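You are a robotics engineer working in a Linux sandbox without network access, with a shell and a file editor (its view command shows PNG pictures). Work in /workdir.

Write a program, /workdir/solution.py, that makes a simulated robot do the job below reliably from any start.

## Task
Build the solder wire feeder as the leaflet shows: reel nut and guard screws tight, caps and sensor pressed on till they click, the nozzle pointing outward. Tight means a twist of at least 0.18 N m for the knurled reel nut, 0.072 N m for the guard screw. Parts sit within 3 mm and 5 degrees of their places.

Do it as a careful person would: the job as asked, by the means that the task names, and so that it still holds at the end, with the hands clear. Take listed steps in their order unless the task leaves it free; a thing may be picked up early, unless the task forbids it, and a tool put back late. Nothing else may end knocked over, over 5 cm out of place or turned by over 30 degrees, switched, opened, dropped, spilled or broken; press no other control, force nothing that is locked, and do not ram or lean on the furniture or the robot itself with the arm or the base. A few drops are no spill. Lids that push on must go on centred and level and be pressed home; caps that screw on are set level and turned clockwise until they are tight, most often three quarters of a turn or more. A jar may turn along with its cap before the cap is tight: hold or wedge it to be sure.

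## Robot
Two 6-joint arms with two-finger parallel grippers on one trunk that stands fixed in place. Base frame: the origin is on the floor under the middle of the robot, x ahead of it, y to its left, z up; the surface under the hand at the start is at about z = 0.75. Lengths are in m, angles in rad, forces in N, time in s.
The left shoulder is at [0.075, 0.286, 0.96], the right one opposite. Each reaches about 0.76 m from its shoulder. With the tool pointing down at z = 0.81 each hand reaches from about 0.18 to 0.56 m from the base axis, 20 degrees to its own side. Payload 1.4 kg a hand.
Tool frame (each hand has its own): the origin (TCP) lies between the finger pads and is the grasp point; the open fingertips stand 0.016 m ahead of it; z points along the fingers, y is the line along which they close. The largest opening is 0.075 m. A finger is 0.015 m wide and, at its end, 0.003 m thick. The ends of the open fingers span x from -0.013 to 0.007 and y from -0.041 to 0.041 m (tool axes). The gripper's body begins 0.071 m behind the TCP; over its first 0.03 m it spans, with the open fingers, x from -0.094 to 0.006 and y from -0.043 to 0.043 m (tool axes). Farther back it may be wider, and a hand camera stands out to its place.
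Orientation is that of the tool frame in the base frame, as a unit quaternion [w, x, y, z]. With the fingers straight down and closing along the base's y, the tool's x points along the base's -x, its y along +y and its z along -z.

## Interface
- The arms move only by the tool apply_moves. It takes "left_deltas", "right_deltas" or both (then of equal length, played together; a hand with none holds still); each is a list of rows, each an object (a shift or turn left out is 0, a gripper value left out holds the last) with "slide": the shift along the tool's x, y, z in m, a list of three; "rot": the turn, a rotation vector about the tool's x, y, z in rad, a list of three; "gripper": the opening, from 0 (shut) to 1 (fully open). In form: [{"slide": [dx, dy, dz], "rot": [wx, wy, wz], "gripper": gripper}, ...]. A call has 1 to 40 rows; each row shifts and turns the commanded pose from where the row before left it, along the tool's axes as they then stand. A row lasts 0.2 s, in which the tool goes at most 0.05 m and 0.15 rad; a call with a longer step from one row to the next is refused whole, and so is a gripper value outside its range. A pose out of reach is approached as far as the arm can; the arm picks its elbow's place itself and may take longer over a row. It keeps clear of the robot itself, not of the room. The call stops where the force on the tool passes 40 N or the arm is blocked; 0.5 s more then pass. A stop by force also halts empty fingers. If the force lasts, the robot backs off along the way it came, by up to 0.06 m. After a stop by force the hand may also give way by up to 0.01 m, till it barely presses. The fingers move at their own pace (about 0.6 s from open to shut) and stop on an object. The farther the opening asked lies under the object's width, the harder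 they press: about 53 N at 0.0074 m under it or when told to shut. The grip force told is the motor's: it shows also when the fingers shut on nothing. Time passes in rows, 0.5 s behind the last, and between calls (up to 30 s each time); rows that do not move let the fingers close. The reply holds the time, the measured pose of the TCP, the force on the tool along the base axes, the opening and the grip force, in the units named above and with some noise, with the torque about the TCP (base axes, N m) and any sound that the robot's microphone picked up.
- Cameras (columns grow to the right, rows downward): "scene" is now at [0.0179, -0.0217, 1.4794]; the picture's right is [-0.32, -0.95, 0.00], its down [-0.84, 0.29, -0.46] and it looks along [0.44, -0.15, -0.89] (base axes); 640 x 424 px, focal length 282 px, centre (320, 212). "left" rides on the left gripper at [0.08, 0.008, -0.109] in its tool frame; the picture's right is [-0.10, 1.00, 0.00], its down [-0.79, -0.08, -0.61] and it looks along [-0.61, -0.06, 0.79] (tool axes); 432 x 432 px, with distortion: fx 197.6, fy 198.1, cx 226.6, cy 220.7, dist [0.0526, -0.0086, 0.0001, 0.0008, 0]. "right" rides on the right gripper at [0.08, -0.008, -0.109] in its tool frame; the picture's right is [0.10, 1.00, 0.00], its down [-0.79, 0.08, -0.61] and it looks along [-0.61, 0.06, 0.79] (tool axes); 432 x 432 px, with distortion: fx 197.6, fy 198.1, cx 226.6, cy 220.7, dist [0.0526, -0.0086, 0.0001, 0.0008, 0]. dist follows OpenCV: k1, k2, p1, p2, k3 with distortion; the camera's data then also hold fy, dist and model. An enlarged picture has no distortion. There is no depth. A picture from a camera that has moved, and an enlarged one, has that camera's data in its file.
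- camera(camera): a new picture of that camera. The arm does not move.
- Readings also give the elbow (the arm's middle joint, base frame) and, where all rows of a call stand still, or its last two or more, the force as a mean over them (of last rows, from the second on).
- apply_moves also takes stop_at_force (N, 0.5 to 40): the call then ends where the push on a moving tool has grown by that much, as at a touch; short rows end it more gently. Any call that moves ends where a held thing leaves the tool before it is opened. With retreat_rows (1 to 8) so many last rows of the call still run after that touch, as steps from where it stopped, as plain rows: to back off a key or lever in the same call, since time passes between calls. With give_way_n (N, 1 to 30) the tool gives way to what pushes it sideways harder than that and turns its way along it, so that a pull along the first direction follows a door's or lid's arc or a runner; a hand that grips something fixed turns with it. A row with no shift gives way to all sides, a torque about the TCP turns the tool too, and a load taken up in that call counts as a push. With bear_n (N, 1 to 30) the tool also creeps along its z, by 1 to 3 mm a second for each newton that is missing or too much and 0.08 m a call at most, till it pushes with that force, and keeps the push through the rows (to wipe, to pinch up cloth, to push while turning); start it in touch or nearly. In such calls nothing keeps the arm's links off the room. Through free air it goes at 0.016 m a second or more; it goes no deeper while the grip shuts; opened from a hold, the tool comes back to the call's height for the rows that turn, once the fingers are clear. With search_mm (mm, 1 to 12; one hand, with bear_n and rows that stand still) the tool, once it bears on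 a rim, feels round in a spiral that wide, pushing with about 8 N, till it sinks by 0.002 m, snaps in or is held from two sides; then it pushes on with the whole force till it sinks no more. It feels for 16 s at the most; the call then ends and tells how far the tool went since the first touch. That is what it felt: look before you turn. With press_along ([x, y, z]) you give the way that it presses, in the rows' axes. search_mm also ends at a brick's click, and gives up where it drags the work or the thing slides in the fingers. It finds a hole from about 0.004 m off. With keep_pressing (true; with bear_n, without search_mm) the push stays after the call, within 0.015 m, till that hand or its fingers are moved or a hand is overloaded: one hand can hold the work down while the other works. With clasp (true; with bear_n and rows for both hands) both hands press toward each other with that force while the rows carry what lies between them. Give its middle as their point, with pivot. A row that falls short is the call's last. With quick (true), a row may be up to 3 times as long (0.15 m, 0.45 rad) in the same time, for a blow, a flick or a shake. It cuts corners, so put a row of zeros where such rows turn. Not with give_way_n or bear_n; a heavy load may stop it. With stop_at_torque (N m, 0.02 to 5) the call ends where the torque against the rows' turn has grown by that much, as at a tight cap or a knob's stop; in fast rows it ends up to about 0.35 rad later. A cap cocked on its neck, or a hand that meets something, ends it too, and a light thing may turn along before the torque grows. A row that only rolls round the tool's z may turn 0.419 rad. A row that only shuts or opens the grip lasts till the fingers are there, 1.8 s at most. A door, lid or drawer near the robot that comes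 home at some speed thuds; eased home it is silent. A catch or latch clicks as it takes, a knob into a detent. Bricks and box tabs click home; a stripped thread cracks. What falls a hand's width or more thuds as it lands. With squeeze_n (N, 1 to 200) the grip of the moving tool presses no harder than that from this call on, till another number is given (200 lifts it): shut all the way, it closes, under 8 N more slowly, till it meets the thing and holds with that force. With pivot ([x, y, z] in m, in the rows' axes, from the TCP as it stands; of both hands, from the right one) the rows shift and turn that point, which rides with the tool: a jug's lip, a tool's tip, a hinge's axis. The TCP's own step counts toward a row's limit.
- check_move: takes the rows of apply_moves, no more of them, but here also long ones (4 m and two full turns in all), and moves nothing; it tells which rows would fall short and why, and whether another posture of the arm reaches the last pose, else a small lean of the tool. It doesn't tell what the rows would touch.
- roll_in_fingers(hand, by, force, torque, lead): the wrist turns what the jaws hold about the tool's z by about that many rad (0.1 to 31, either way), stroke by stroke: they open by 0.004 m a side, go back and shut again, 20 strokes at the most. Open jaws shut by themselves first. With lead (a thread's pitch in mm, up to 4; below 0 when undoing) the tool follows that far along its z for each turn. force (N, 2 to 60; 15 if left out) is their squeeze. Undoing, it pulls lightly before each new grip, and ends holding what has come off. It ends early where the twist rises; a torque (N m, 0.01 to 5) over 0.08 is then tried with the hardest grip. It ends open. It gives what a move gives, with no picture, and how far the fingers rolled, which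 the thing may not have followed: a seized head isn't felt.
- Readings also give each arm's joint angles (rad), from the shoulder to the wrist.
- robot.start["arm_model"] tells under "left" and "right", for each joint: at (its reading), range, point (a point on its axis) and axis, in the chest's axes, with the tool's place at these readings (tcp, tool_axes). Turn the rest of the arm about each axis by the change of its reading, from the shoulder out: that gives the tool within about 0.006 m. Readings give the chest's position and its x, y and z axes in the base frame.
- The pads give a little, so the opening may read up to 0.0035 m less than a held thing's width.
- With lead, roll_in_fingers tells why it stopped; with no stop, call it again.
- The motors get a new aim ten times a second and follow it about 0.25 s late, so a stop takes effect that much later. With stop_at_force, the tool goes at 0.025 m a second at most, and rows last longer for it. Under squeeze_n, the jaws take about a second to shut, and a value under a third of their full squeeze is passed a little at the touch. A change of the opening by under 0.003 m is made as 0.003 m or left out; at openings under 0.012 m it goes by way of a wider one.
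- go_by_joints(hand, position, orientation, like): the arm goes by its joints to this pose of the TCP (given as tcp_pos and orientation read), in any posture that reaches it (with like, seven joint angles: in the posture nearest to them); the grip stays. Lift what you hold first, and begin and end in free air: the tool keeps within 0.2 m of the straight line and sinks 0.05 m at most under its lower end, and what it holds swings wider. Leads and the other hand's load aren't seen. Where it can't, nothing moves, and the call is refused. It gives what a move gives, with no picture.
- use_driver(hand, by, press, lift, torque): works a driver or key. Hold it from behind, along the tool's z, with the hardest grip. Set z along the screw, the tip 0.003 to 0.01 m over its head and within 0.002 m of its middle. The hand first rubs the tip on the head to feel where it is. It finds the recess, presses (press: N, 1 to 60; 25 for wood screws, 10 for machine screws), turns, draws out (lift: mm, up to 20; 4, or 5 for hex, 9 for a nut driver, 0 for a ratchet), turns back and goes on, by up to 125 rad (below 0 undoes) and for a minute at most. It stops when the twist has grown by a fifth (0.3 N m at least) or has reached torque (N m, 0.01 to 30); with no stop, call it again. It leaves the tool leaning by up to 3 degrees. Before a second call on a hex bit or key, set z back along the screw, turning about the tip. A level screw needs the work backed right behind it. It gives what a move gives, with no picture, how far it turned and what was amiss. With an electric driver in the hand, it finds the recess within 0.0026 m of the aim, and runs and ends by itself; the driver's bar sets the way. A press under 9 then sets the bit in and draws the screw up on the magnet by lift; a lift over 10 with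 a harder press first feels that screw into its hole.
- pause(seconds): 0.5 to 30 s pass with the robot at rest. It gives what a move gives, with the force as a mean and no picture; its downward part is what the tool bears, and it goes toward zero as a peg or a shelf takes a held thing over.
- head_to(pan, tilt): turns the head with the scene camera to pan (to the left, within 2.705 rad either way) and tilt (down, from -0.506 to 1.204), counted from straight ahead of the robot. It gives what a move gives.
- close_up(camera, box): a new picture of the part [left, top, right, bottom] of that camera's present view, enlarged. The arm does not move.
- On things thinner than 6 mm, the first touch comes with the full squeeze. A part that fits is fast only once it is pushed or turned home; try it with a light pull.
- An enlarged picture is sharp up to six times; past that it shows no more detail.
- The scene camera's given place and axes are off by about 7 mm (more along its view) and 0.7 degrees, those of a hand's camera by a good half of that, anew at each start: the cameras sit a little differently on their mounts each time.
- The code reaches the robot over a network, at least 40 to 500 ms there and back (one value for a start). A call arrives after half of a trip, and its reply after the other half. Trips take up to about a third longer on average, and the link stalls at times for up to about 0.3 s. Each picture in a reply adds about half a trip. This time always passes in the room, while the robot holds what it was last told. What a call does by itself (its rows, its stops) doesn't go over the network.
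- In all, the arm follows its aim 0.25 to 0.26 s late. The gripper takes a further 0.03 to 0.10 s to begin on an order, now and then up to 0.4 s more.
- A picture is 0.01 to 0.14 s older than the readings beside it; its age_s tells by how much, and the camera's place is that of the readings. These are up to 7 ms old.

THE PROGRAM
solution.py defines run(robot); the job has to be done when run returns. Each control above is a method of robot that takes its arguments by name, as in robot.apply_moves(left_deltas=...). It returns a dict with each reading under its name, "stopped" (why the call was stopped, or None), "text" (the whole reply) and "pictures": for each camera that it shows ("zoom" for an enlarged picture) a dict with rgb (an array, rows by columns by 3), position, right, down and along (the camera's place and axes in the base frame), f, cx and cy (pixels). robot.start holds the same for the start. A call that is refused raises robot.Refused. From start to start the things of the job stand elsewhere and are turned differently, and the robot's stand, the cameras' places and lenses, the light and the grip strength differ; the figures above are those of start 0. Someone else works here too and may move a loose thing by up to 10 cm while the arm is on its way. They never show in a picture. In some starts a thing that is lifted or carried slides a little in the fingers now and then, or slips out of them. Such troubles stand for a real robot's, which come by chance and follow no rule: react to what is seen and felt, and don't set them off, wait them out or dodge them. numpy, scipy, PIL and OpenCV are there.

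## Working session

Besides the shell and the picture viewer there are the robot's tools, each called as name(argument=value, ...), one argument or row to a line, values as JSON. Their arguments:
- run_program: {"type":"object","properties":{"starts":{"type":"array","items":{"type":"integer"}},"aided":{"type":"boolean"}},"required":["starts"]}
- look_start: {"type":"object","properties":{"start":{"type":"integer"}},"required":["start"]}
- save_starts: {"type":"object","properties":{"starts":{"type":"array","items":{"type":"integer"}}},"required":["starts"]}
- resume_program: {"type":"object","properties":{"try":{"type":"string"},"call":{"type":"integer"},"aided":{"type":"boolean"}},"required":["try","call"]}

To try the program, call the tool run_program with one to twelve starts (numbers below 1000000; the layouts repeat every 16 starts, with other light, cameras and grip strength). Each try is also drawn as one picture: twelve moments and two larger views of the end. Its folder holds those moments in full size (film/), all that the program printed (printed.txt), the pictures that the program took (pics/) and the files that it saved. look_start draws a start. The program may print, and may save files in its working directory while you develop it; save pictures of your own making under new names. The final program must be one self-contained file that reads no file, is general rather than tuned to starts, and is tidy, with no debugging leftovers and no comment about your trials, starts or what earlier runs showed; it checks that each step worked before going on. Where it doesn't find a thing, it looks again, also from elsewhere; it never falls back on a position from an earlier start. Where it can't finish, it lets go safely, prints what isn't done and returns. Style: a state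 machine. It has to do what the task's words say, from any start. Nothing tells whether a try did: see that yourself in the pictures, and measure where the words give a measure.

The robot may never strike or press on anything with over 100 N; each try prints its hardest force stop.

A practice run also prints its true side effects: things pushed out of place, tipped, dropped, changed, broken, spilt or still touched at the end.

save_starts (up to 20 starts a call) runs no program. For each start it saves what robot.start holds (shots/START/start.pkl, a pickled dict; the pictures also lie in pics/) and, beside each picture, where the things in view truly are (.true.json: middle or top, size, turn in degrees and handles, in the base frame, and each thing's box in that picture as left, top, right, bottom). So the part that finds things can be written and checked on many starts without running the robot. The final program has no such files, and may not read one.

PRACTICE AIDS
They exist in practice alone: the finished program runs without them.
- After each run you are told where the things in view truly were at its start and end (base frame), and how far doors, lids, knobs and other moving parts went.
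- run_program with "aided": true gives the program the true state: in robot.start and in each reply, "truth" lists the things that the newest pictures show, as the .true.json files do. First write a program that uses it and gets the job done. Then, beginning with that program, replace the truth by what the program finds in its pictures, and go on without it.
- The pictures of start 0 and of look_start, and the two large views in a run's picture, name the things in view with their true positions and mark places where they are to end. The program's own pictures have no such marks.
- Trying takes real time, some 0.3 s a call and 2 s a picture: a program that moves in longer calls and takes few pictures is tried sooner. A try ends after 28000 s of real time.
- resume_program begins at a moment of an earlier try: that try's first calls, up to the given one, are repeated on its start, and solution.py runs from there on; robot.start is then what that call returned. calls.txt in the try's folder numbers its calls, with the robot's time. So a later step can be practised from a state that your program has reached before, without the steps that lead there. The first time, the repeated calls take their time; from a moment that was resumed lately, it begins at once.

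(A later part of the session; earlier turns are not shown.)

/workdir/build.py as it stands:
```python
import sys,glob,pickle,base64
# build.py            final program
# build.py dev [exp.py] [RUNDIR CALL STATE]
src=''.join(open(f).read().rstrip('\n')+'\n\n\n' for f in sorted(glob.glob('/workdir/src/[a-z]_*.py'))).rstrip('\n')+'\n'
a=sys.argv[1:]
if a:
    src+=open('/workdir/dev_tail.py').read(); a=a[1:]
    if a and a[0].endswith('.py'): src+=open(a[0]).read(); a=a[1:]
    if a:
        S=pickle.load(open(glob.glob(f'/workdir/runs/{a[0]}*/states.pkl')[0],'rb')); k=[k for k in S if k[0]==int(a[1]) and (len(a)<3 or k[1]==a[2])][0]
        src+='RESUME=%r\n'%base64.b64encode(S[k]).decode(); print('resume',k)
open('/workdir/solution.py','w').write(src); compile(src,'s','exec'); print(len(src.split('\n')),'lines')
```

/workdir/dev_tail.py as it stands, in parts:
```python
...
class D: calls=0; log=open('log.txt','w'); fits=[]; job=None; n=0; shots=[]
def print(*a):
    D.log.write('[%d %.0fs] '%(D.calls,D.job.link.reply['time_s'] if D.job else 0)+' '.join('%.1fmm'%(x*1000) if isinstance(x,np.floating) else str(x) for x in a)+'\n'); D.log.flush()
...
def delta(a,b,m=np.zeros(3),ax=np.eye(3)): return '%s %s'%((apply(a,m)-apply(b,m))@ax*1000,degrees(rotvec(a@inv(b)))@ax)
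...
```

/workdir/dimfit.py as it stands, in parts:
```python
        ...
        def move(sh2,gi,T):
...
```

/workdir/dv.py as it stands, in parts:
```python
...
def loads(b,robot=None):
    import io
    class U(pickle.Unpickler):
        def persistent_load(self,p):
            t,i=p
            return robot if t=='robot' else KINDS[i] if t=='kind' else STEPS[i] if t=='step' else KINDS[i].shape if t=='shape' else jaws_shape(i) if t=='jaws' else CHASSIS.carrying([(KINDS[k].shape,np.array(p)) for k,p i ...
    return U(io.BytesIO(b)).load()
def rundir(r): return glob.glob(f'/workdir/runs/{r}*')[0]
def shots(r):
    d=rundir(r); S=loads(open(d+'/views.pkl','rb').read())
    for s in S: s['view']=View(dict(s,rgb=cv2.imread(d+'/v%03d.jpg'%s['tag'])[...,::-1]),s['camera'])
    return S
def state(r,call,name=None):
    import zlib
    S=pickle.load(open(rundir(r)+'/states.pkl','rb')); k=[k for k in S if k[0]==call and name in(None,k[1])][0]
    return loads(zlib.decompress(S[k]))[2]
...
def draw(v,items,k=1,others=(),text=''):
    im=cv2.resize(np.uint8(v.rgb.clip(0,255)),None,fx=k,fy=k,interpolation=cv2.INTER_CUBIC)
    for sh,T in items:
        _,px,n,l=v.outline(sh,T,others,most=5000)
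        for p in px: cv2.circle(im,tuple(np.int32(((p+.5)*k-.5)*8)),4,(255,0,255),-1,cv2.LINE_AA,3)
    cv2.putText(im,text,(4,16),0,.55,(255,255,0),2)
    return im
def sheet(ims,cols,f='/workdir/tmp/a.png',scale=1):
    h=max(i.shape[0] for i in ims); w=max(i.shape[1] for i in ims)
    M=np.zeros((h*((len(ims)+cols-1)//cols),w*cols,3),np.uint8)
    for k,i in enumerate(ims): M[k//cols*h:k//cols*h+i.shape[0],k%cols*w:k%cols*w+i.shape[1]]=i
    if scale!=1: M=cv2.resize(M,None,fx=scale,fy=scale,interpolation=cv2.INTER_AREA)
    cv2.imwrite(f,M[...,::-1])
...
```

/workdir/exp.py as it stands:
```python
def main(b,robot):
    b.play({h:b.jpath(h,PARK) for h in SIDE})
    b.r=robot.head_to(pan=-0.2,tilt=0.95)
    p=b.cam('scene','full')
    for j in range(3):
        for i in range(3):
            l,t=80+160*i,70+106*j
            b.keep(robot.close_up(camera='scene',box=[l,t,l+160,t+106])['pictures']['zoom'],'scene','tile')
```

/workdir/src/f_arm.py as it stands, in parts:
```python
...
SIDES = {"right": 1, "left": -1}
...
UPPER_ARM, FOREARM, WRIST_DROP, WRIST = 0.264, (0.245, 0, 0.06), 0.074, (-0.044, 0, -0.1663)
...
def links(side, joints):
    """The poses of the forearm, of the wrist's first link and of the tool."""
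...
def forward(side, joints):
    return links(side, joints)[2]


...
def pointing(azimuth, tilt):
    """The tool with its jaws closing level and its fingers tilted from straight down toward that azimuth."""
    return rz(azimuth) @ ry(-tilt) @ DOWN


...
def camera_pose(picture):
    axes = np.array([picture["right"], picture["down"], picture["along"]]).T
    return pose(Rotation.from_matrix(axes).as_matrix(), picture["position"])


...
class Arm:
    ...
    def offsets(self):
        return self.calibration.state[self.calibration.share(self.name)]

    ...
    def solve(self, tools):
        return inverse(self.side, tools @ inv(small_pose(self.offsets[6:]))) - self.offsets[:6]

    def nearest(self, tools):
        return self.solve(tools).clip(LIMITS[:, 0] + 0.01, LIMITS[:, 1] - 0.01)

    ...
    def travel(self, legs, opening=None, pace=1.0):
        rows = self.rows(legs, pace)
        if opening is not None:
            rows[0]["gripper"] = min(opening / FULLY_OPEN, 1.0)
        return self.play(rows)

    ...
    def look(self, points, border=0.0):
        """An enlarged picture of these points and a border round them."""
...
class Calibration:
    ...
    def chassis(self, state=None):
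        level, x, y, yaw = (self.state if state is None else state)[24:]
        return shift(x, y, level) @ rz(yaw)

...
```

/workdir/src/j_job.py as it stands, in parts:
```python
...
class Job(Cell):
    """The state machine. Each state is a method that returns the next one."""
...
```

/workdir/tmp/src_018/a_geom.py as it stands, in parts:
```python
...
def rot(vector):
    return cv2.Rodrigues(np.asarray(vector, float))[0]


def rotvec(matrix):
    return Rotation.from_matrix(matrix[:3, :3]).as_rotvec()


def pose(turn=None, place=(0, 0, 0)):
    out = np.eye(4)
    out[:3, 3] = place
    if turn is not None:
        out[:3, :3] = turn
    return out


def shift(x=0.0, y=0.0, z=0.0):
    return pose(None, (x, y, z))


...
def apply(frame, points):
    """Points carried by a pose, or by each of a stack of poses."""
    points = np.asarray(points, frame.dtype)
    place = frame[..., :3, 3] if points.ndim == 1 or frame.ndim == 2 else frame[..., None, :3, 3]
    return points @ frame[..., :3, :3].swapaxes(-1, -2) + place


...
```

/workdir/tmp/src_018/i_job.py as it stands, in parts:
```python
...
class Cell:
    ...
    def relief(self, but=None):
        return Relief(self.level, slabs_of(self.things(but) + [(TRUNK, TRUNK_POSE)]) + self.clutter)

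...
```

View /workdir/tmp/a.png

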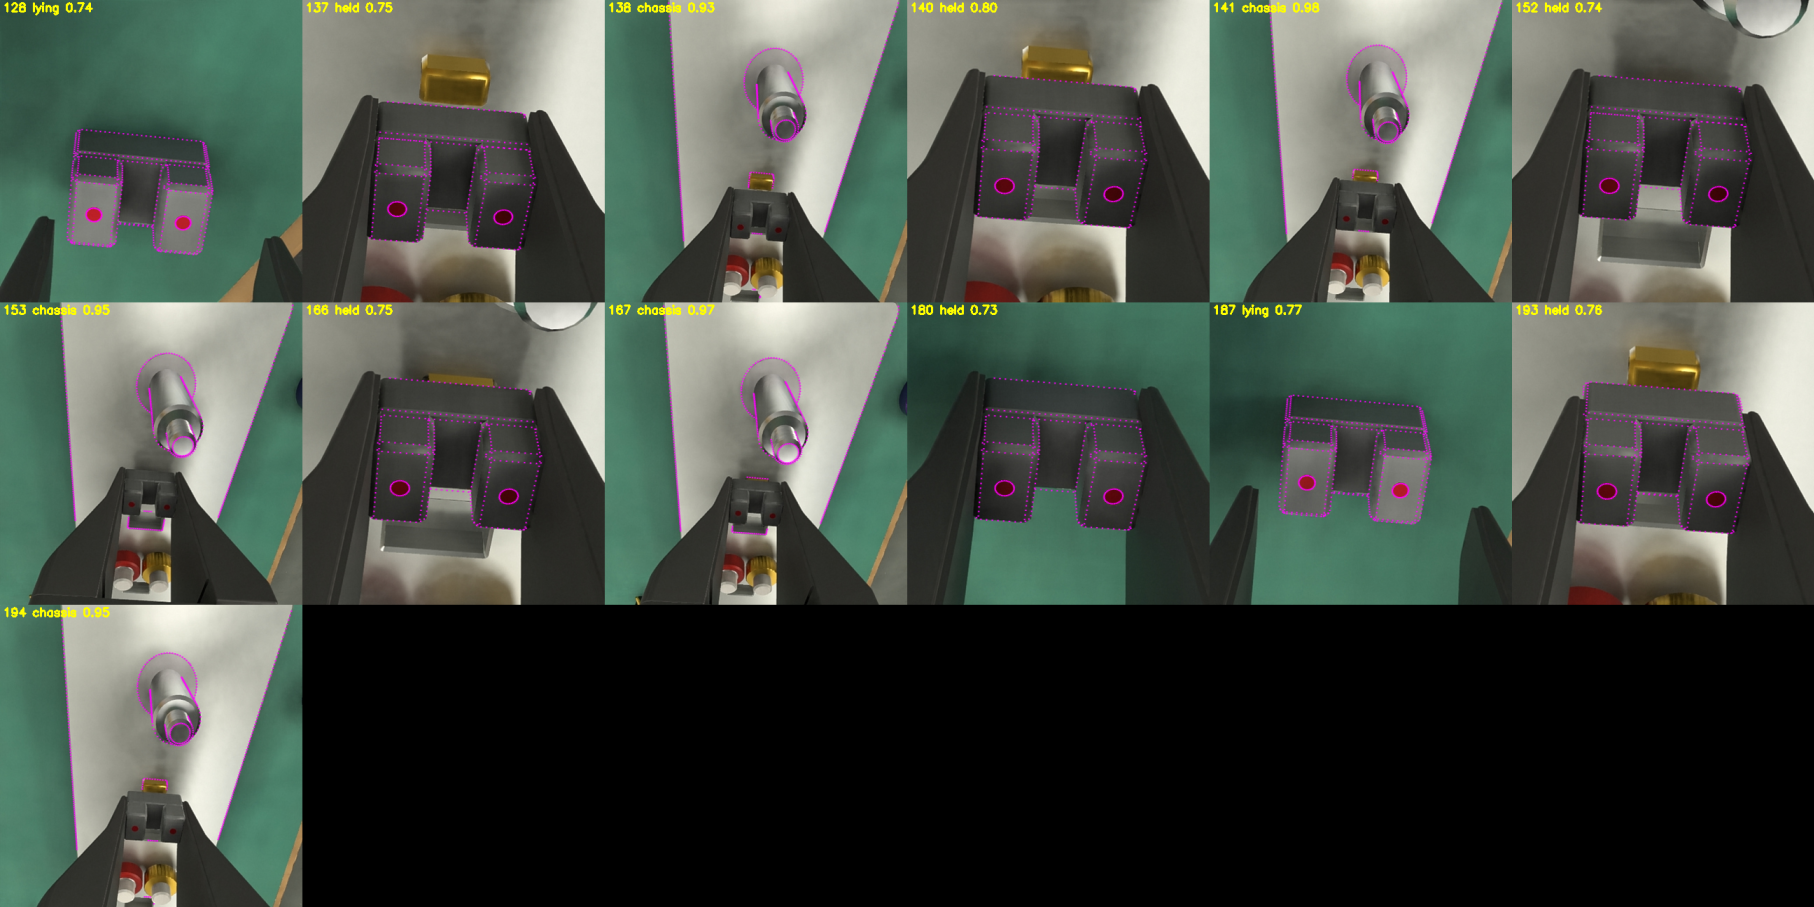

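```bash
cd /workdir && export OMP_NUM_THREADS=1 && sed -n 139,142p runs/021_start49/calls.txt | cut -c1-400; cat runs/021_start49/pics/140_zoom.json; echo; cat > t30.py <<'EOF'
from dv import *
np.set_printoptions(precision=4)
for st in (0,1,2,3,13,15):
    S=pickle.load(open(f'shots/{st}/start.pkl','rb'))
    for h in SIDES:
        R=pose(Rotation.from_quat(np.roll(S[h+'_orientation'],-1)).as_matrix(),S[h+'_tcp_pos']); M=inv(R)@camera_pose(S['pictures'][h])
        print(st,h,M[:3,3]*1000,degrees(rotvec(M)))
print(S['right_tcp_pos'],S['right_orientation'],S['right_joint angles'],S['pictures']['right']['position'],S['pictures']['right']['right'])
EOF
python t30.py
```

```text
139 259.6 s apply_moves
140 259.7 s close_up
141 260.6 s close_up
142 263.1 s apply_moves

0 right [  79.7966   -7.0042 -109.089 ] [-30.4988 -27.6635  81.1835]
0 left [  80.5731    8.385  -108.8731] [-28.34   -31.4161  91.6789]
1 right [  79.1109   -6.8878 -108.834 ] [-30.6094 -27.8905  81.0682]
1 left [  79.6857    8.5026 -108.7584] [-28.3909 -31.3769  91.7955]
2 right [  78.834    -7.9141 -108.8681] [-30.51   -27.7943  81.2972]
2 left [  79.5977    8.1206 -108.9794] [-28.4545 -31.3708  91.8377]
3 right [  81.332    -7.5224 -108.7481] [-30.644  -27.7382  81.1037]
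3 left [  80.5343    7.9466 -108.8302] [-28.4372 -31.4435  91.7604]
13 right [  80.1198   -8.9062 -109.2364] [-30.4249 -27.707   81.2108]
13 left [  79.6893    7.12   -109.38  ] [-28.3143 -31.352   91.8229]
15 right [  78.6395   -8.419  -108.9244] [-30.4951 -27.7882  80.9198]
15 left [  79.5188    8.2522 -108.8902] [-28.3493 -31.465   91.6385]
[0.2946, -0.4102, 0.9836] [0.0, 0.004, 1.0, -0.005] [-0.372, 0.101, 0.0, 1.705, 1.332, 1.58, -0.367] [ 0.2159 -0.4169  1.0926] [-0.0919  0.9957 -0.0124]cat: runs/021_start49/pics/140_zoom.json: No such file or directory
```

```bash
cd /workdir && export OMP_NUM_THREADS=1 && cat > exp_n.py <<'EOF'
def run(robot):
    job=Job(robot); D.job=job; a=job.arms[0]; np.set_printoptions(precision=2)
    NOM=pose(rot(radians([-30.53,-27.75,81.14])),(.08,-.008,-.109))
    def rd(r): return pose(Rotation.from_quat(np.roll(r['right_orientation'],-1)).as_matrix(),r['right_tcp_pos'])
    for T in (shift(.35,-.25,.95)@pointing(0,0),shift(.33,-.2,.93)@pointing(1.5,0.3),shift(.33,-.2,.94)@pointing(1.5,0.3)):
        a.travel([np.linspace(a.joints,a.nearest(T),20)]); R0=a.read; print('move',delta(R0,a.aim))
        for k in range(9):
            if k%3==0:
                r=robot.close_up(camera='right',box=[100,100,200,200]); print(' zoom %s'%r.get('time_s'),delta(camera_pose(r['pictures']['zoom'])@inv(NOM),R0),'right_tcp_pos' in r)
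            elif k%3==1:
                r=robot.camera(camera='right'); print(' cam  %s'%r.get('time_s'),delta(camera_pose(r['pictures']['right'])@inv(NOM),R0),delta(rd(r),R0) if 'right_tcp_pos' in r else '')
            else:
                r=robot.pause(seconds=.5); print(' pause%s'%r.get('time_s'),delta(rd(r),R0),r['right_joint angles'])
EOF
python build.py dev exp_n.py
```

```text
2116 lines
```

run_program(
  starts=[49],
)

```text
start 49: the program ran to its end; ended at 20 s after 30 calls; force stops 0; side effects: none; picture: runs/022_start49/film.png
truly, at the start (base frame, m): feeder chassis middle [0.465, -0.18, 0.806], turned 81.0 degrees; brake disc middle [0.677, -0.137, 0.754], turned 67.0 degrees; solder wire reel middle [0.686, 0.119, 0.768], turned -75.0 degrees; reel collar middle [0.35, -0.238, 0.755], turned -167.0 degrees; drive roller middle [0.367, -0.494, 0.756], turned -8.0 degrees; pinch roller middle [0.53, -0.524, 0.756], turned -30.0 degrees; inlet guide middle [0.639, -0.248, 0.764], turned -133.0 degrees; outlet nozzle middle [0.592, -0.033, 0.764], turned -91.0 degrees; roller guard middle [0.435, -0.414, 0.754], turned -90.0 degrees; knurled reel nut middle [0.402, -0.016, 0.757], turned 50.0 degrees; roller cap middle [0.575, -0.54, 0.755], turned -172.0 degrees; roller cap middle [0.72, -0.204, 0.755], turned 130.0 degrees; wire sensor middle [0.459, 0.102, 0.758], turned -141.0 degrees; guard screw middle [0.422, -0.348, 0.753], turned 155.0 degrees; electric cross screwdriver middle [0.664, -0.42, 0.909], turned -90.0 degrees; way bar (green end pushed in: it drives in; red: o middle [0.659, -0.42, 0.858], slid to 0.005 (shut -0.005, open 0.005)
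truly, at the end (base frame, m): feeder chassis middle [0.465, -0.18, 0.806], turned 81.0 degrees; brake disc middle [0.677, -0.137, 0.754], turned 67.0 degrees; solder wire reel middle [0.686, 0.119, 0.768], turned -75.0 degrees; reel collar middle [0.35, -0.238, 0.755], turned -167.0 degrees; drive roller middle [0.367, -0.494, 0.756], turned -8.0 degrees; pinch roller middle [0.53, -0.524, 0.756], turned -30.0 degrees; inlet guide middle [0.639, -0.248, 0.764], turned -133.0 degrees; outlet nozzle middle [0.592, -0.033, 0.764], turned -91.0 degrees; roller guard middle [0.435, -0.414, 0.754], turned -90.0 degrees; knurled reel nut middle [0.402, -0.016, 0.757], turned 50.0 degrees; roller cap middle [0.575, -0.54, 0.755], turned -172.0 degrees; wire sensor middle [0.459, 0.102, 0.758], turned -141.0 degrees; guard screw middle [0.422, -0.348, 0.753], turned 155.0 degrees; electric cross screwdriver middle [0.664, -0.42, 0.909], turned -90.0 degrees; way bar (green end pushed in: it drives in; red: o middle [0.659, -0.42, 0.858], slid to 0.005 (shut -0.005, open 0.005); electric cross screwdriver shaft middle [0.665, -0.42, 0.805], turned to -0.0 degrees (shut 0.0, open 360.0)
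truly, parts that move: way bar (green end pushed in: it drives in; red: o slides from -5 (shut) to 5 (open) mm: 5 at the start, 5 to 5 on the way, 5 at the end; electric cross screwdriver shaft turns from 0 (shut) to 360 (open) degrees: -0 at the start, -0 to -0 on the way, -0 at the end
```

```bash
cd /workdir && cut -d']' -f2- runs/022*/log.txt
```

```text
 move [-0.42  1.26  2.24] [-0.    0.   -0.08]
  zoom None [ 1.3   0.   -0.61] [0.02 0.01 0.02] False
  cam  None [ 1.24 -0.01 -0.55] [0.01 0.04 0.02] 
  pause2.9 [-0.4 -0.2 -0.6] [0.   0.11 0.  ] [0.154, 0.253, 0.0, 1.648, 1.243, 1.571, 0.155]
  zoom None [ 1.11 -0.02 -0.68] [0.01 0.06 0.02] False
  cam  None [ 1.1  -0.02 -0.68] [0.01 0.06 0.02] 
  pause4.4 [-0.5 -0.2 -0.7] [0.   0.11 0.  ] [0.154, 0.253, 0.0, 1.648, 1.243, 1.571, 0.155]
  zoom None [ 1.07 -0.13 -0.7 ] [0.01 0.07 0.02] False
  cam  None [ 1.07 -0.13 -0.7 ] [0.01 0.07 0.02] 
  pause6.0 [-0.5 -0.3 -0.7] [0.   0.11 0.  ] [0.154, 0.253, 0.0, 1.649, 1.243, 1.571, 0.155]
 move [-0.63 -1.61 -1.12] [-0.23  0.19 -0.23]
  zoom None [ 1.63 -0.58 -0.09] [-0.03 -0.08  0.07] False
  cam  None [ 1.64 -0.58 -0.08] [-0.03 -0.08  0.07] 
  pause10.9 [0.1 0.1 0.1] [-0.  0. -0.] [0.328, 0.033, 0.0, 1.977, 1.016, 1.3, -1.15]
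  zoom None [ 1.75 -0.58 -0.07] [-0.03 -0.09  0.08] False
  cam  None [ 1.75 -0.58 -0.07] [-0.03 -0.09  0.08] 
  pause12.5 [0.2 0.2 0.2] [-0.  0. -0.] [0.328, 0.033, 0.0, 1.976, 1.016, 1.3, -1.15]
  zoom None [ 1.76 -0.56  0.04] [-0.02 -0.11  0.08] False
  cam  None [ 1.76 -0.46  0.04] [-0.02 -0.11  0.08] 
  pause14.1 [0.2 0.2 0.2] [-0.  0. -0.] [0.328, 0.033, 0.0, 1.976, 1.016, 1.3, -1.15]
 move [-0.28 -1.12 -0.84] [-0.3   0.11 -0.07]
  zoom None [ 1.27 -0.55 -0.23] [ 0.09 -0.02  0.02] False
  cam  None [ 1.27 -0.54 -0.23] [ 0.09 -0.02  0.02] 
  pause16.8 [0.1 0.1 0. ] [-0.  0.  0.] [0.33, 0.028, 0.0, 1.941, 1.058, 1.3, -1.152]
  zoom None [ 1.39 -0.53 -0.12] [ 0.1  -0.04  0.03] False
  cam  None [ 1.39 -0.53 -0.11] [ 0.1  -0.04  0.03] 
  pause18.3 [0.2 0.1 0.1] [-0.  0.  0.] [0.33, 0.028, 0.0, 1.941, 1.058, 1.3, -1.152]
  zoom None [ 1.42 -0.42  0.  ] [ 0.11 -0.06  0.03] False
  cam  None [ 1.42 -0.42  0.  ] [ 0.11 -0.06  0.03] 
  pause20.0 [0.2 0.2 0.2] [ 0.17  0.01 -0.08] [0.33, 0.028, 0.0, 1.941, 1.058, 1.3, -1.152]
```

```bash
cd /workdir && export OMP_NUM_THREADS=1 && cat > t30.py <<'EOF'
from dv import *
np.set_printoptions(precision=2)
NOM={'right':pose(rot(radians([-30.53,-27.75,81.14])),(.08,-.008,-.109)),'left':pose(rot(radians([-28.38,-31.4,91.75])),(.08,.008,-.109))}
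O=[]
for st in range(16):
    S=pickle.load(open(f'shots/{st}/start.pkl','rb'))
    for h in SIDES:
        R=pose(Rotation.from_quat(np.roll(S[h+'_orientation'],-1)).as_matrix(),S[h+'_tcp_pos']); C=camera_pose(S['pictures'][h])@inv(NOM[h])
        q=np.array(S[h+'_joint angles'])[[0,1,3,4,5,6]]; F=forward(SIDES[h],q)
        O.append(np.r_[(R-F)[:3,3]*1000,(C-F)[:3,3]*1000,degrees(rotvec(R@inv(F))),degrees(rotvec(C@inv(F)))])
        if st<5: print(st,h,O[-1],S['chest position'])
O=np.array(O); print(O[::2].mean(0),O[1::2].mean(0)); print(O[::2].std(0),O[1::2].std(0))
for T,q in ((None,[0.154, 0.253, 1.648, 1.243, 1.571, 0.155]),): print(forward(1,np.array(q))[:3,3]*1000)
EOF
python t30.py; sed -n 1,12p runs/022*/calls.txt
```

```text
0 right [ 0.04 -0.32  0.    0.09  0.72 -0.01 -0.06 -0.04 -0.12 -0.02  0.05 -0.13] [-0.0, 0.0, 0.9602]
0 left [-0.05 -0.2  -0.34 -0.63  0.16 -0.48  0.04  0.13 -0.17 -0.02  0.15 -0.11] [-0.0, 0.0, 0.9602]
1 right [-0.31  0.12 -0.08  0.86  1.19 -0.06  0.14  0.07 -0.17  0.09 -0.08 -0.14] [-0.0001, -0.0, 0.9602]
1 left [ 0.01 -0.04  0.19  0.3   0.48 -0.07 -0.03 -0.1  -0.    0.01 -0.09 -0.03] [-0.0001, -0.0, 0.9602]
2 right [ 0.18  0.21  0.24  1.36  0.1   0.1   0.04 -0.04  0.11  0.05 -0.04 -0.05] [0.0, 0.0001, 0.9599]
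2 left [ 0.34  0.16  0.04  0.78  0.36  0.05  0.01  0.03 -0.    0.1  -0.   -0.06] [0.0, 0.0001, 0.9599]
3 right [ 0.34  0.05 -0.01 -0.88  0.73 -0.16 -0.1  -0.01  0.06 -0.02 -0.08  0.1 ] [0.0, -0.0001, 0.9599]
3 left [-0.03 -0.03  0.4  -0.45 -0.08  0.32 -0.06  0.02  0.   -0.05 -0.04 -0.02] [0.0, -0.0001, 0.9599]
4 right [-0.25 -0.25 -0.15  0.7   1.1  -0.2  -0.08  0.03 -0.06 -0.08 -0.01 -0.04] [0.0001, -0.0001, 0.9601]
4 left [ 0.15 -0.27 -0.04  0.11  0.22  0.07 -0.05 -0.01 -0.11 -0.06 -0.01 -0.08] [0.0001, -0.0001, 0.9601]
[-0.08 -0.09  0.02  0.19  0.48 -0.22 -0.01 -0.   -0.01  0.01  0.    0.03] [ 0.06 -0.11  0.01  0.05  0.08 -0.05 -0.   -0.02 -0.07  0.05 -0.01 -0.05]
[0.24 0.21 0.15 0.99 0.8  0.66 0.07 0.06 0.09 0.08 0.08 0.08] [0.22 0.27 0.32 0.54 0.44 0.27 0.06 0.08 0.07 0.1  0.07 0.07]
[ 348.74 -248.34  952.72]
1 1.2 s apply_moves
2 1.4 s close_up
3 1.6 s camera
4 2.9 s pause
5 3.0 s close_up
6 3.2 s camera
7 4.4 s pause
8 4.6 s close_up
9 4.8 s camera
10 6.0 s pause
11 9.3 s apply_moves
12 9.4 s close_up
```

```bash
cd /workdir && export OMP_NUM_THREADS=1
python lg.py 021_start60 868 879; python lg.py 021_start50 | tail -3 | cut -c1-300;  cat > t31.py <<'EOF'
from dv import *
ims=[]
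for a in sys.argv[1:]:
    r,tags=a.split(':'); S=shots(r)
    for s in S:
        if any(int(t.split('-')[0])<=s['tag']<=int(t.split('-')[-1]) for t in tags.split(',')): ims.append(draw(s['view'],[(s['shape'],s['pose'])],others=s['others'],text='%s %d %s %.2f'%(r[-2:],s['tag'],s['name'],s['q'])))
n=len(ims); sheet(ims,min(n,3) if n<7 else 4 if n<13 else 6,scale=1 if n<7 else .85 if n<13 else .7)
EOF
grep -n "reel nut" runs/021_start50/log.txt | cut -c1-100; python t31.py 021_start58:581-592 021_start60:868-878
```

```text
868 HOVER 
870 held reel nut 0.91 w26.4 [0.2 -0.6 2.1] [0.1 -1.3 0]
871 chassis right 0.96 770 [-0.2 0.6 0.4] [-1.6 0.2 -0.1]
871 INSERT 
873 at [-0.4 -1.5 -0.8] [0 -0.2 0.3] [2.1 -0.1 6.1]
876 CHECK 
877 chassis right 0.89 709 [-0.7 1.9 1.8] [-1.8 -0.2 -0.6]
878 seated 0.21 [-0.1 0 -7.5] [-0.4 -0.6 0.2]
878 FASTEN 
878 turning right 200 0

604 1092s collar 0.4 r0>0 I seat0.89/0.9
622 1118s reel nut 0.7 l-10>-10 I seat0.79/-0.7
643 1152s FASTEN right 200 0 (15 strokes 2660) seat0.63/-0.3 The feeder is built.
793:[622 1118s] PICK reel nut [334.9 280.4 746.8] cost 0.7 left tilt -10>-10 mount
796:[625 1129s]    lying reel nut 0.83 [-5.2  1.3 -7.1] [ 0.1  0.2 -0. ]
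805:[633 1141s]    held reel nut 0.77 w26.4 [-0.3  0.3  0.7] [-0.3  0.7 -0.1]
```

View /workdir/tmp/a.png

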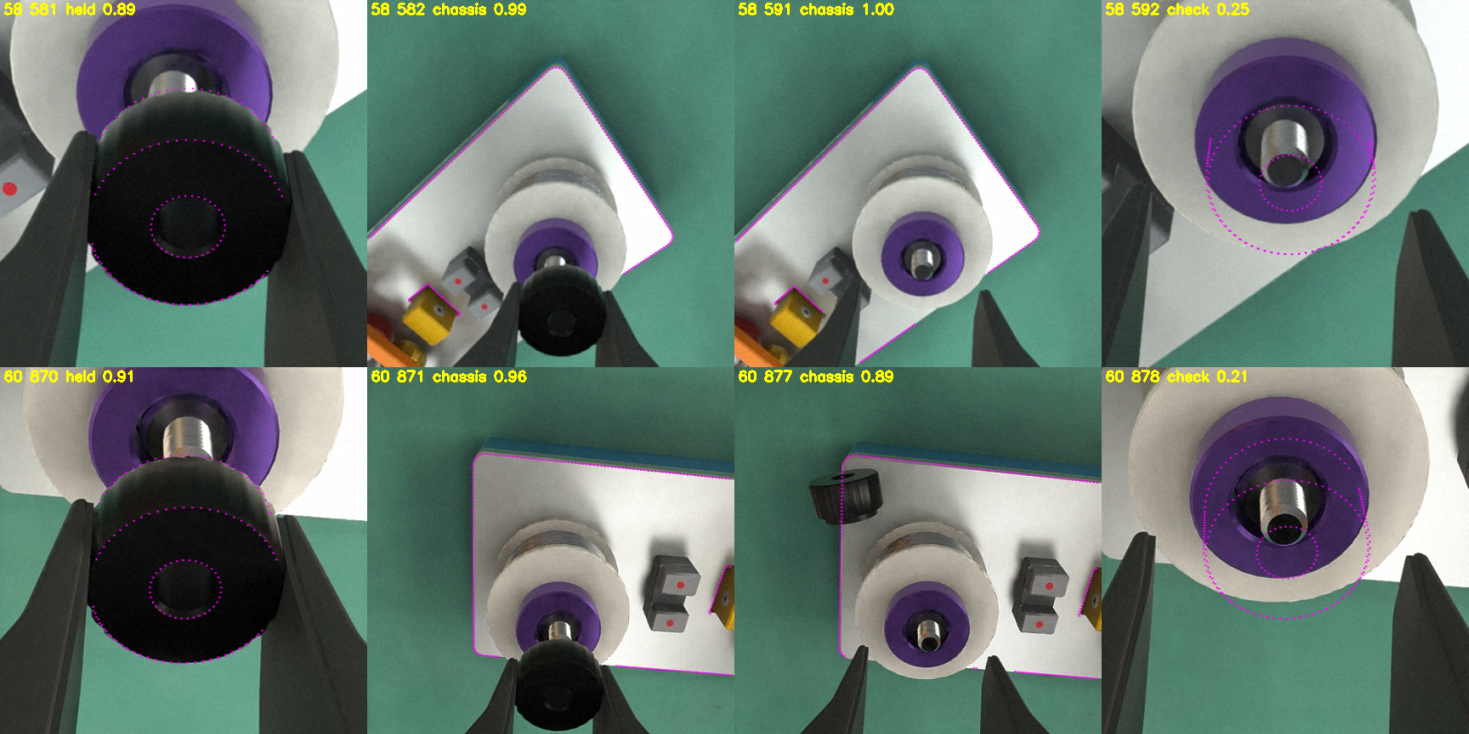

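```bash
cd /workdir && export OMP_NUM_THREADS=1
for r in "60 356 365" "60 412 439" "60 698 709" "58 243 253" "58 526 530" "50 64 74" "50 256 281"; do set -- $r; echo "== $1"; python lg.py 021_start$1 $2 $3 | grep -v "chassis\|HOVER" | cut -c1-130; done; python t31.py 021_start60:414-424,700,709 021_start49:209,218 021_start50:258-262,66 021_start58:245
```

```text
== 60
356 seated 0.88 [0.4 0.3 -1.6] [0.3 0 -0.1]
356 PICK nozzle [356.2 33.8 748.3] cost 1.4 right tilt -10>-10 mount
358 lying nozzle 0.78 [-2.1 5.9 1.2] [0.1 0.2 0.7]
362 settle 3 False [1 0.1 -2.4] [0.1 0 0.1]
362 MISS 
365 PICK nozzle [354 39.6 749.5] cost 1.4 right tilt -10>-10 mount

== 60
412 seated 0.96 [1.5 -0.9 1.4] [-0.6 1 0.6]
412 PICK guard screw [383.9 -551.7 750.7] cost 1.1 right tilt 44>-35 mount
414 lying guard screw 0.92 [3.5 -2.5 -1.8] [-0.1 0 8.1]
416 touch 2.5mm [-2.5 3.1 6.8]
417 lying guard screw 0.67 [-0.2 -0.5 0.1] [0 0 2.9]
422 MISS 
425 PICK guard screw [506.6 -104.3 750.7] cost 1.1 right tilt 44>-35 mount
427 lying guard screw 0.89 [-0.2 5 -1.9] [0.1 0.1 5.4]
430 touch 1.8mm [-1.9 -0.5 6.3]
431 lying guard screw 0.71 [-3 -0.1 0] [0 0 -1.8]
436 MISS 
439 PICK guard screw [495.3 -92.6 751.2] cost 2.0 right tilt -20>59 mount

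== 60
698 seated 0.83 [-0.8 -0.3 1] [0 0.9 -2.1]
698 PICK collar [448.2 12.8 744.8] cost 0.5 right tilt 0>0 mount
700 lying collar 0.93 [-2.3 3.6 4.8] [0 -0.1 0]
704 MISS 
707 PICK collar [445.9 16.4 749.6] cost 0.5 right tilt 0>0 mount
709 lying collar 0.20 [-6.1 9.6 -0.6] [0 0 0]
709 lying collar 0.89 [0.1 3.2 0.1] [0.1 -0.3 29.3]
709 PICK collar [450.3 22 765.7] cost 6.5 left tilt 40>-30 stage [380 210]

== 58
243 seated 0.88 [0.5 0.1 -0.8] [0.4 -0.4 0.2]
243 PICK nozzle [481.7 139.6 749.5] cost 3.1 left tilt 0>0 stage [359.2 -6.1]
246 lying nozzle 0.78 [-4.1 -0.9 -2.3] [0.4 -0.2 0.6]
250 settle 3 False [-1.1 0.8 -2.2] [0.1 0.1 0.1]
250 MISS 
253 PICK nozzle [477.6 138.8 747.3] cost 3.2 left tilt 20>20 stage [361.2 -2.6]

== 58
526 seated 1.00 [-0.2 0.2 0.5] [-0.5 0 -0.6]
526 PICK reel [353 104.4 750] cost 0.6 right tilt 0>0 mount
527 MISS 
530 PICK reel [353 104.4 750] cost 0.6 right tilt 0>0 mount

== 50
64 TAKE_STOCK 
64 stock 14 missing []
64 SEARCH 
64 stock 14 missing []
64 PICK pinch roller [545.1 -215.9 747] cost 0.2 right tilt 10>10 mount
66 lying pinch roller 0.93 [-10.9 -0.1 -7.7] [-0.2 0.6 0]
71 settle 3 False [-1.6 0.5 3.7] [-0.1 0.3 -0.1]
71 MISS 
74 PICK pinch roller [534.1 -216 739.3] cost 0.2 right tilt 9>10 mount

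== 50
256 lying guard screw 0.42 [-4.4 -4.5 0.1] [-0.1 0 0]
256 lying guard screw 0.64 [-2.2 1.7 0.3] [0 0 60.4]
256 PICK guard screw [369 -524 749.9] cost 1.2 right tilt 44>-35 mount
258 lying guard screw 0.87 [5.4 -4 1.1] [0 0.3 2.4]
260 touch 1.5mm [-11.6 2.9 18.5]
261 lying guard screw 0.93 [0.8 0.3 -0.8] [0 -0.1 -4.5]
265 settle 3 False [3.4 -0.9 1.1] [-0.5 -1 0.4]
265 MISS 
268 PICK guard screw [371.5 -528.5 751.2] cost 2.7 right tilt 44>-35 mount
270 lying guard screw 0.79 [6.1 -2.3 -1.7] [0 0.2 -1.4]
273 touch 2.6mm [-7.4 1.9 11.9]
274 lying guard screw 0.97 [6.7 2.6 -1.1] [0 -0.2 4]
278 settle 3 False [1.5 -2.6 0.5] [-0.8 -0.7 0.2]
278 MISS 
281 PICK guard screw [371.2 -528.2 752] cost 3.8 right tilt 0>0 stage [311.4 27.7]
```

View /workdir/tmp/a.png

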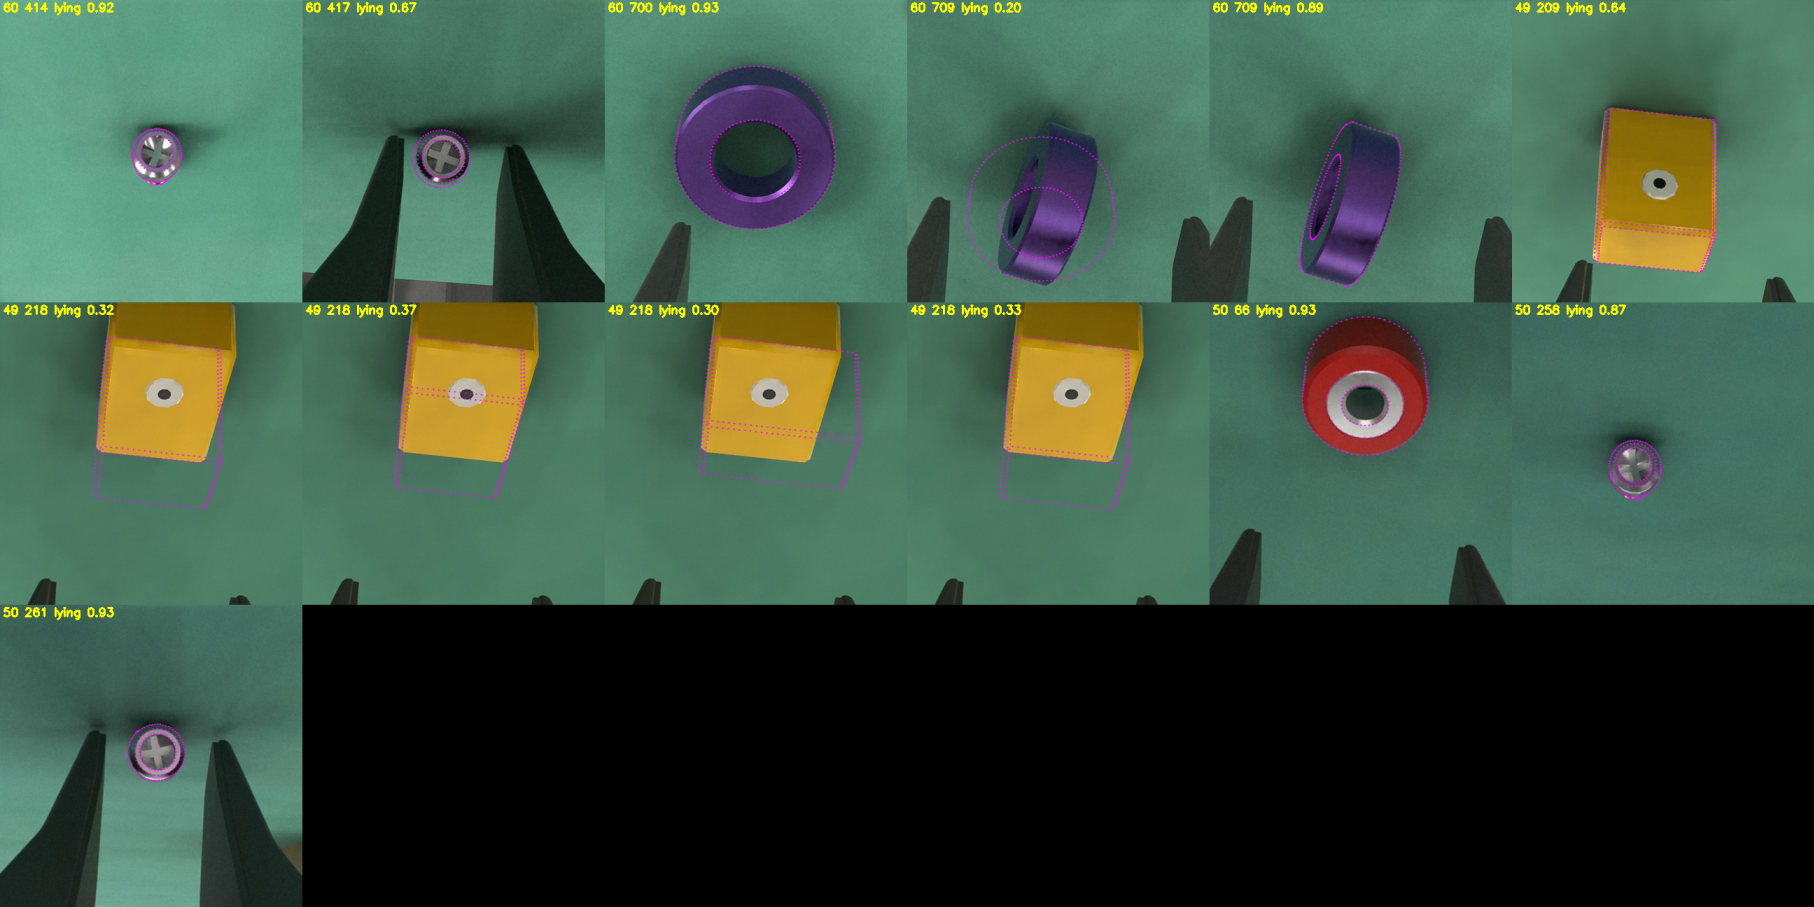

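```bash
cd /workdir && export OMP_NUM_THREADS=1
python lg.py 021_start50 74 77; cat > t32.py <<'EOF'
from dv import *
j=state(sys.argv[1],int(sys.argv[2])); print('stand',None if j.stand is None else j.stand[:3,3],'level',j.level,[np.r_[degrees(a.offsets[:6]),a.offsets[6:9]*1000] for a in j.arms])
rel=j.relief(); h=rel.layers[1]; im=cv2.applyColorMap(np.uint8(np.sqrt(((h-.75)/.25).clip(0,1))*255),cv2.COLORMAP_VIRIDIS)[...,::-1][::-1,::-1][::2,::2].copy()
f=sorted(glob.glob(rundir(sys.argv[1])+'/film/*'))
sheet([im]+[cv2.imread(f[int(k)])[...,::-1] for k in sys.argv[3:]],2)
print([os.path.basename(x) for x in f])
EOF
python t32.py 021_start50 29 0 1 5
```

```text
74 PICK pinch roller [534.1 -216 739.3] cost 0.2 right tilt 9>10 mount
76 lying pinch roller 0.97 [10.8 3.8 7] [-0.2 0.2 0]

stand [ 0.5  -0.32  0.75] level 0.7477951533306482 [array([ 0.72,  0.51,  0.01,  1.84,  1.82, -3.48,  0.31, -0.26, -1.99]), array([ 0.96,  0.5 ,  0.24,  1.12,  2.39, -0.79, -0.99,  0.17,  0.22])]
['00_0s.png', '01_36s.png', '02_91s.png', '03_157s.png', '04_257s.png', '05_355s.png', '06_443s.png', '07_614s.png', '08_856s.png', '09_1112s.png', '10_1237s.png', '11_1424s.png']
```

View /workdir/tmp/a.png

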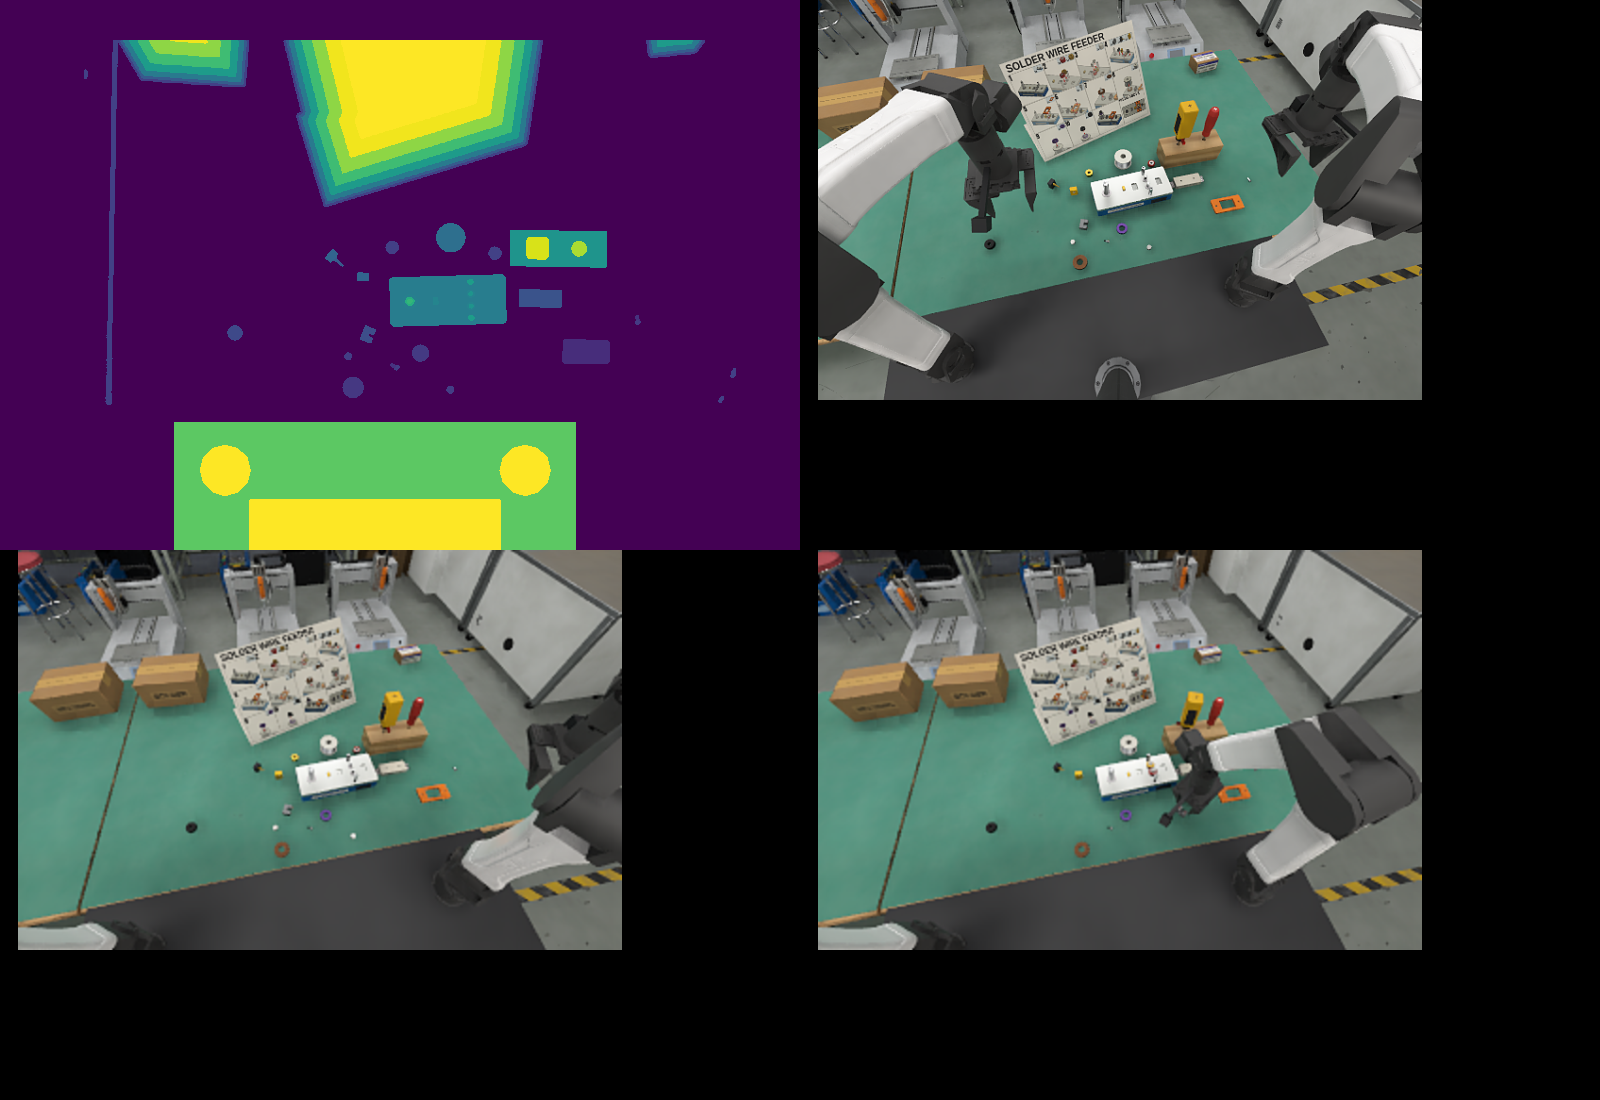

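```bash
cd /workdir && export OMP_NUM_THREADS=1 && cat > t33.py <<'EOF'
from dv import *
import zlib
np.set_printoptions(precision=0)
S=pickle.load(open(rundir('021_start50')+'/states.pkl','rb'))
for k in S:
    if k[0] in (29,31,35,312,353,406,416,429):
        j=loads(zlib.decompress(S[k]))[2]; a=j.arms[0]; fo,wr,to=links(1,a.joints+a.offsets[:6])
        B=inv(j.stand)
        print(k,'elbow',apply(B,fo[:3,3])*1000,'j4',apply(B,wr[:3,3])*1000,'j5',apply(B,apply(wr,(0,0,-WRIST_DROP)))*1000,'tcp',apply(B,to[:3,3])*1000,degrees(a.joints), 'cam',apply(B,apply(to,(.089,0,-.122)))*1000)
        if k[0]==29: print(j.chassis[:3,3]*1000,j.stand[:3,3]*1000,degrees(rotvec(j.stand)),[(p.kind.name[:5],p.middle*1000) for p in j.loose]); T=j.part.pose@j.move.grip; print(apply(B,T[:3,3])*1000,degrees(a.solve(T)))
EOF
python t33.py; ls runs/021_start50/pics | head -30 | tr '\n' ' '
```

```text
(29, 'search') elbow [-433.   -1.  476.] j4 [-292. -207.  514.] j5 [-292. -207.  440.] tcp [-336. -192.  275.] [-57.   0.  94.  83.  90. -28.] cam [-414. -154.  398.]
[ 400. -145.  748.] [ 503. -325.  745.] [ 0.  0. -1.] [('guard', array([ 297., -422.,  750.])), ('inlet', array([447.,  25., 761.])), ('brake', array([226.,  44., 752.])), ('nozzl', array([481.,  79., 761.])), ('colla', array([294., -90., 752.])), ('pinch', array([ 494., -240.,  753.])), ('drive', array([506., -34., 752.])), ('guard', array([268., -39., 752.])), ('guard', array([ 361., -524.,  751.])), ('reel ', array([335., 280., 754.])), ('senso', array([332.,  14., 756.])), ('reel', array([ 525., -151.,  764.])), ('rolle', array([ 221., -150.,  753.])), ('rolle', array([288.,  54., 753.]))]
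000_left.json 000_left.png 000_right.json 000_right.png 000_scene.json 000_scene.png 003_zoom.json 003_zoom.png 004_zoom.json 004_zoom.png 005_zoom.json 005_zoom.png 006_zoom.json 006_zoom.png 008_scene.json 008_scene.png 009_zoom.json 009_zoom.png 010_zoom.json 010_zoom.png 011_zoom.json 011_zoom.png 012_zoom.json 012_zoom.png 013_zoom.json 013_zoom.png 014_zoom.json 014_zoom.png 015_zoom.json 015_zoom.png Traceback (most recent call last):
  File "/workdir/t33.py", line 10, in <module>
    if k[0]==29: print(j.chassis[:3,3]*1000,j.stand[:3,3]*1000,degrees(rotvec(j.stand)),[(p.kind.name[:5],p.middle*1000) for p in j.loose]); T=j.part.pose@j.move.grip; print(apply(B,T[:3,3])*1000,degrees(a.solve(T)))
                                                                                                                                               ^^^^^^^^^^^
AttributeError: 'NoneType' object has no attribute 'pose'
```

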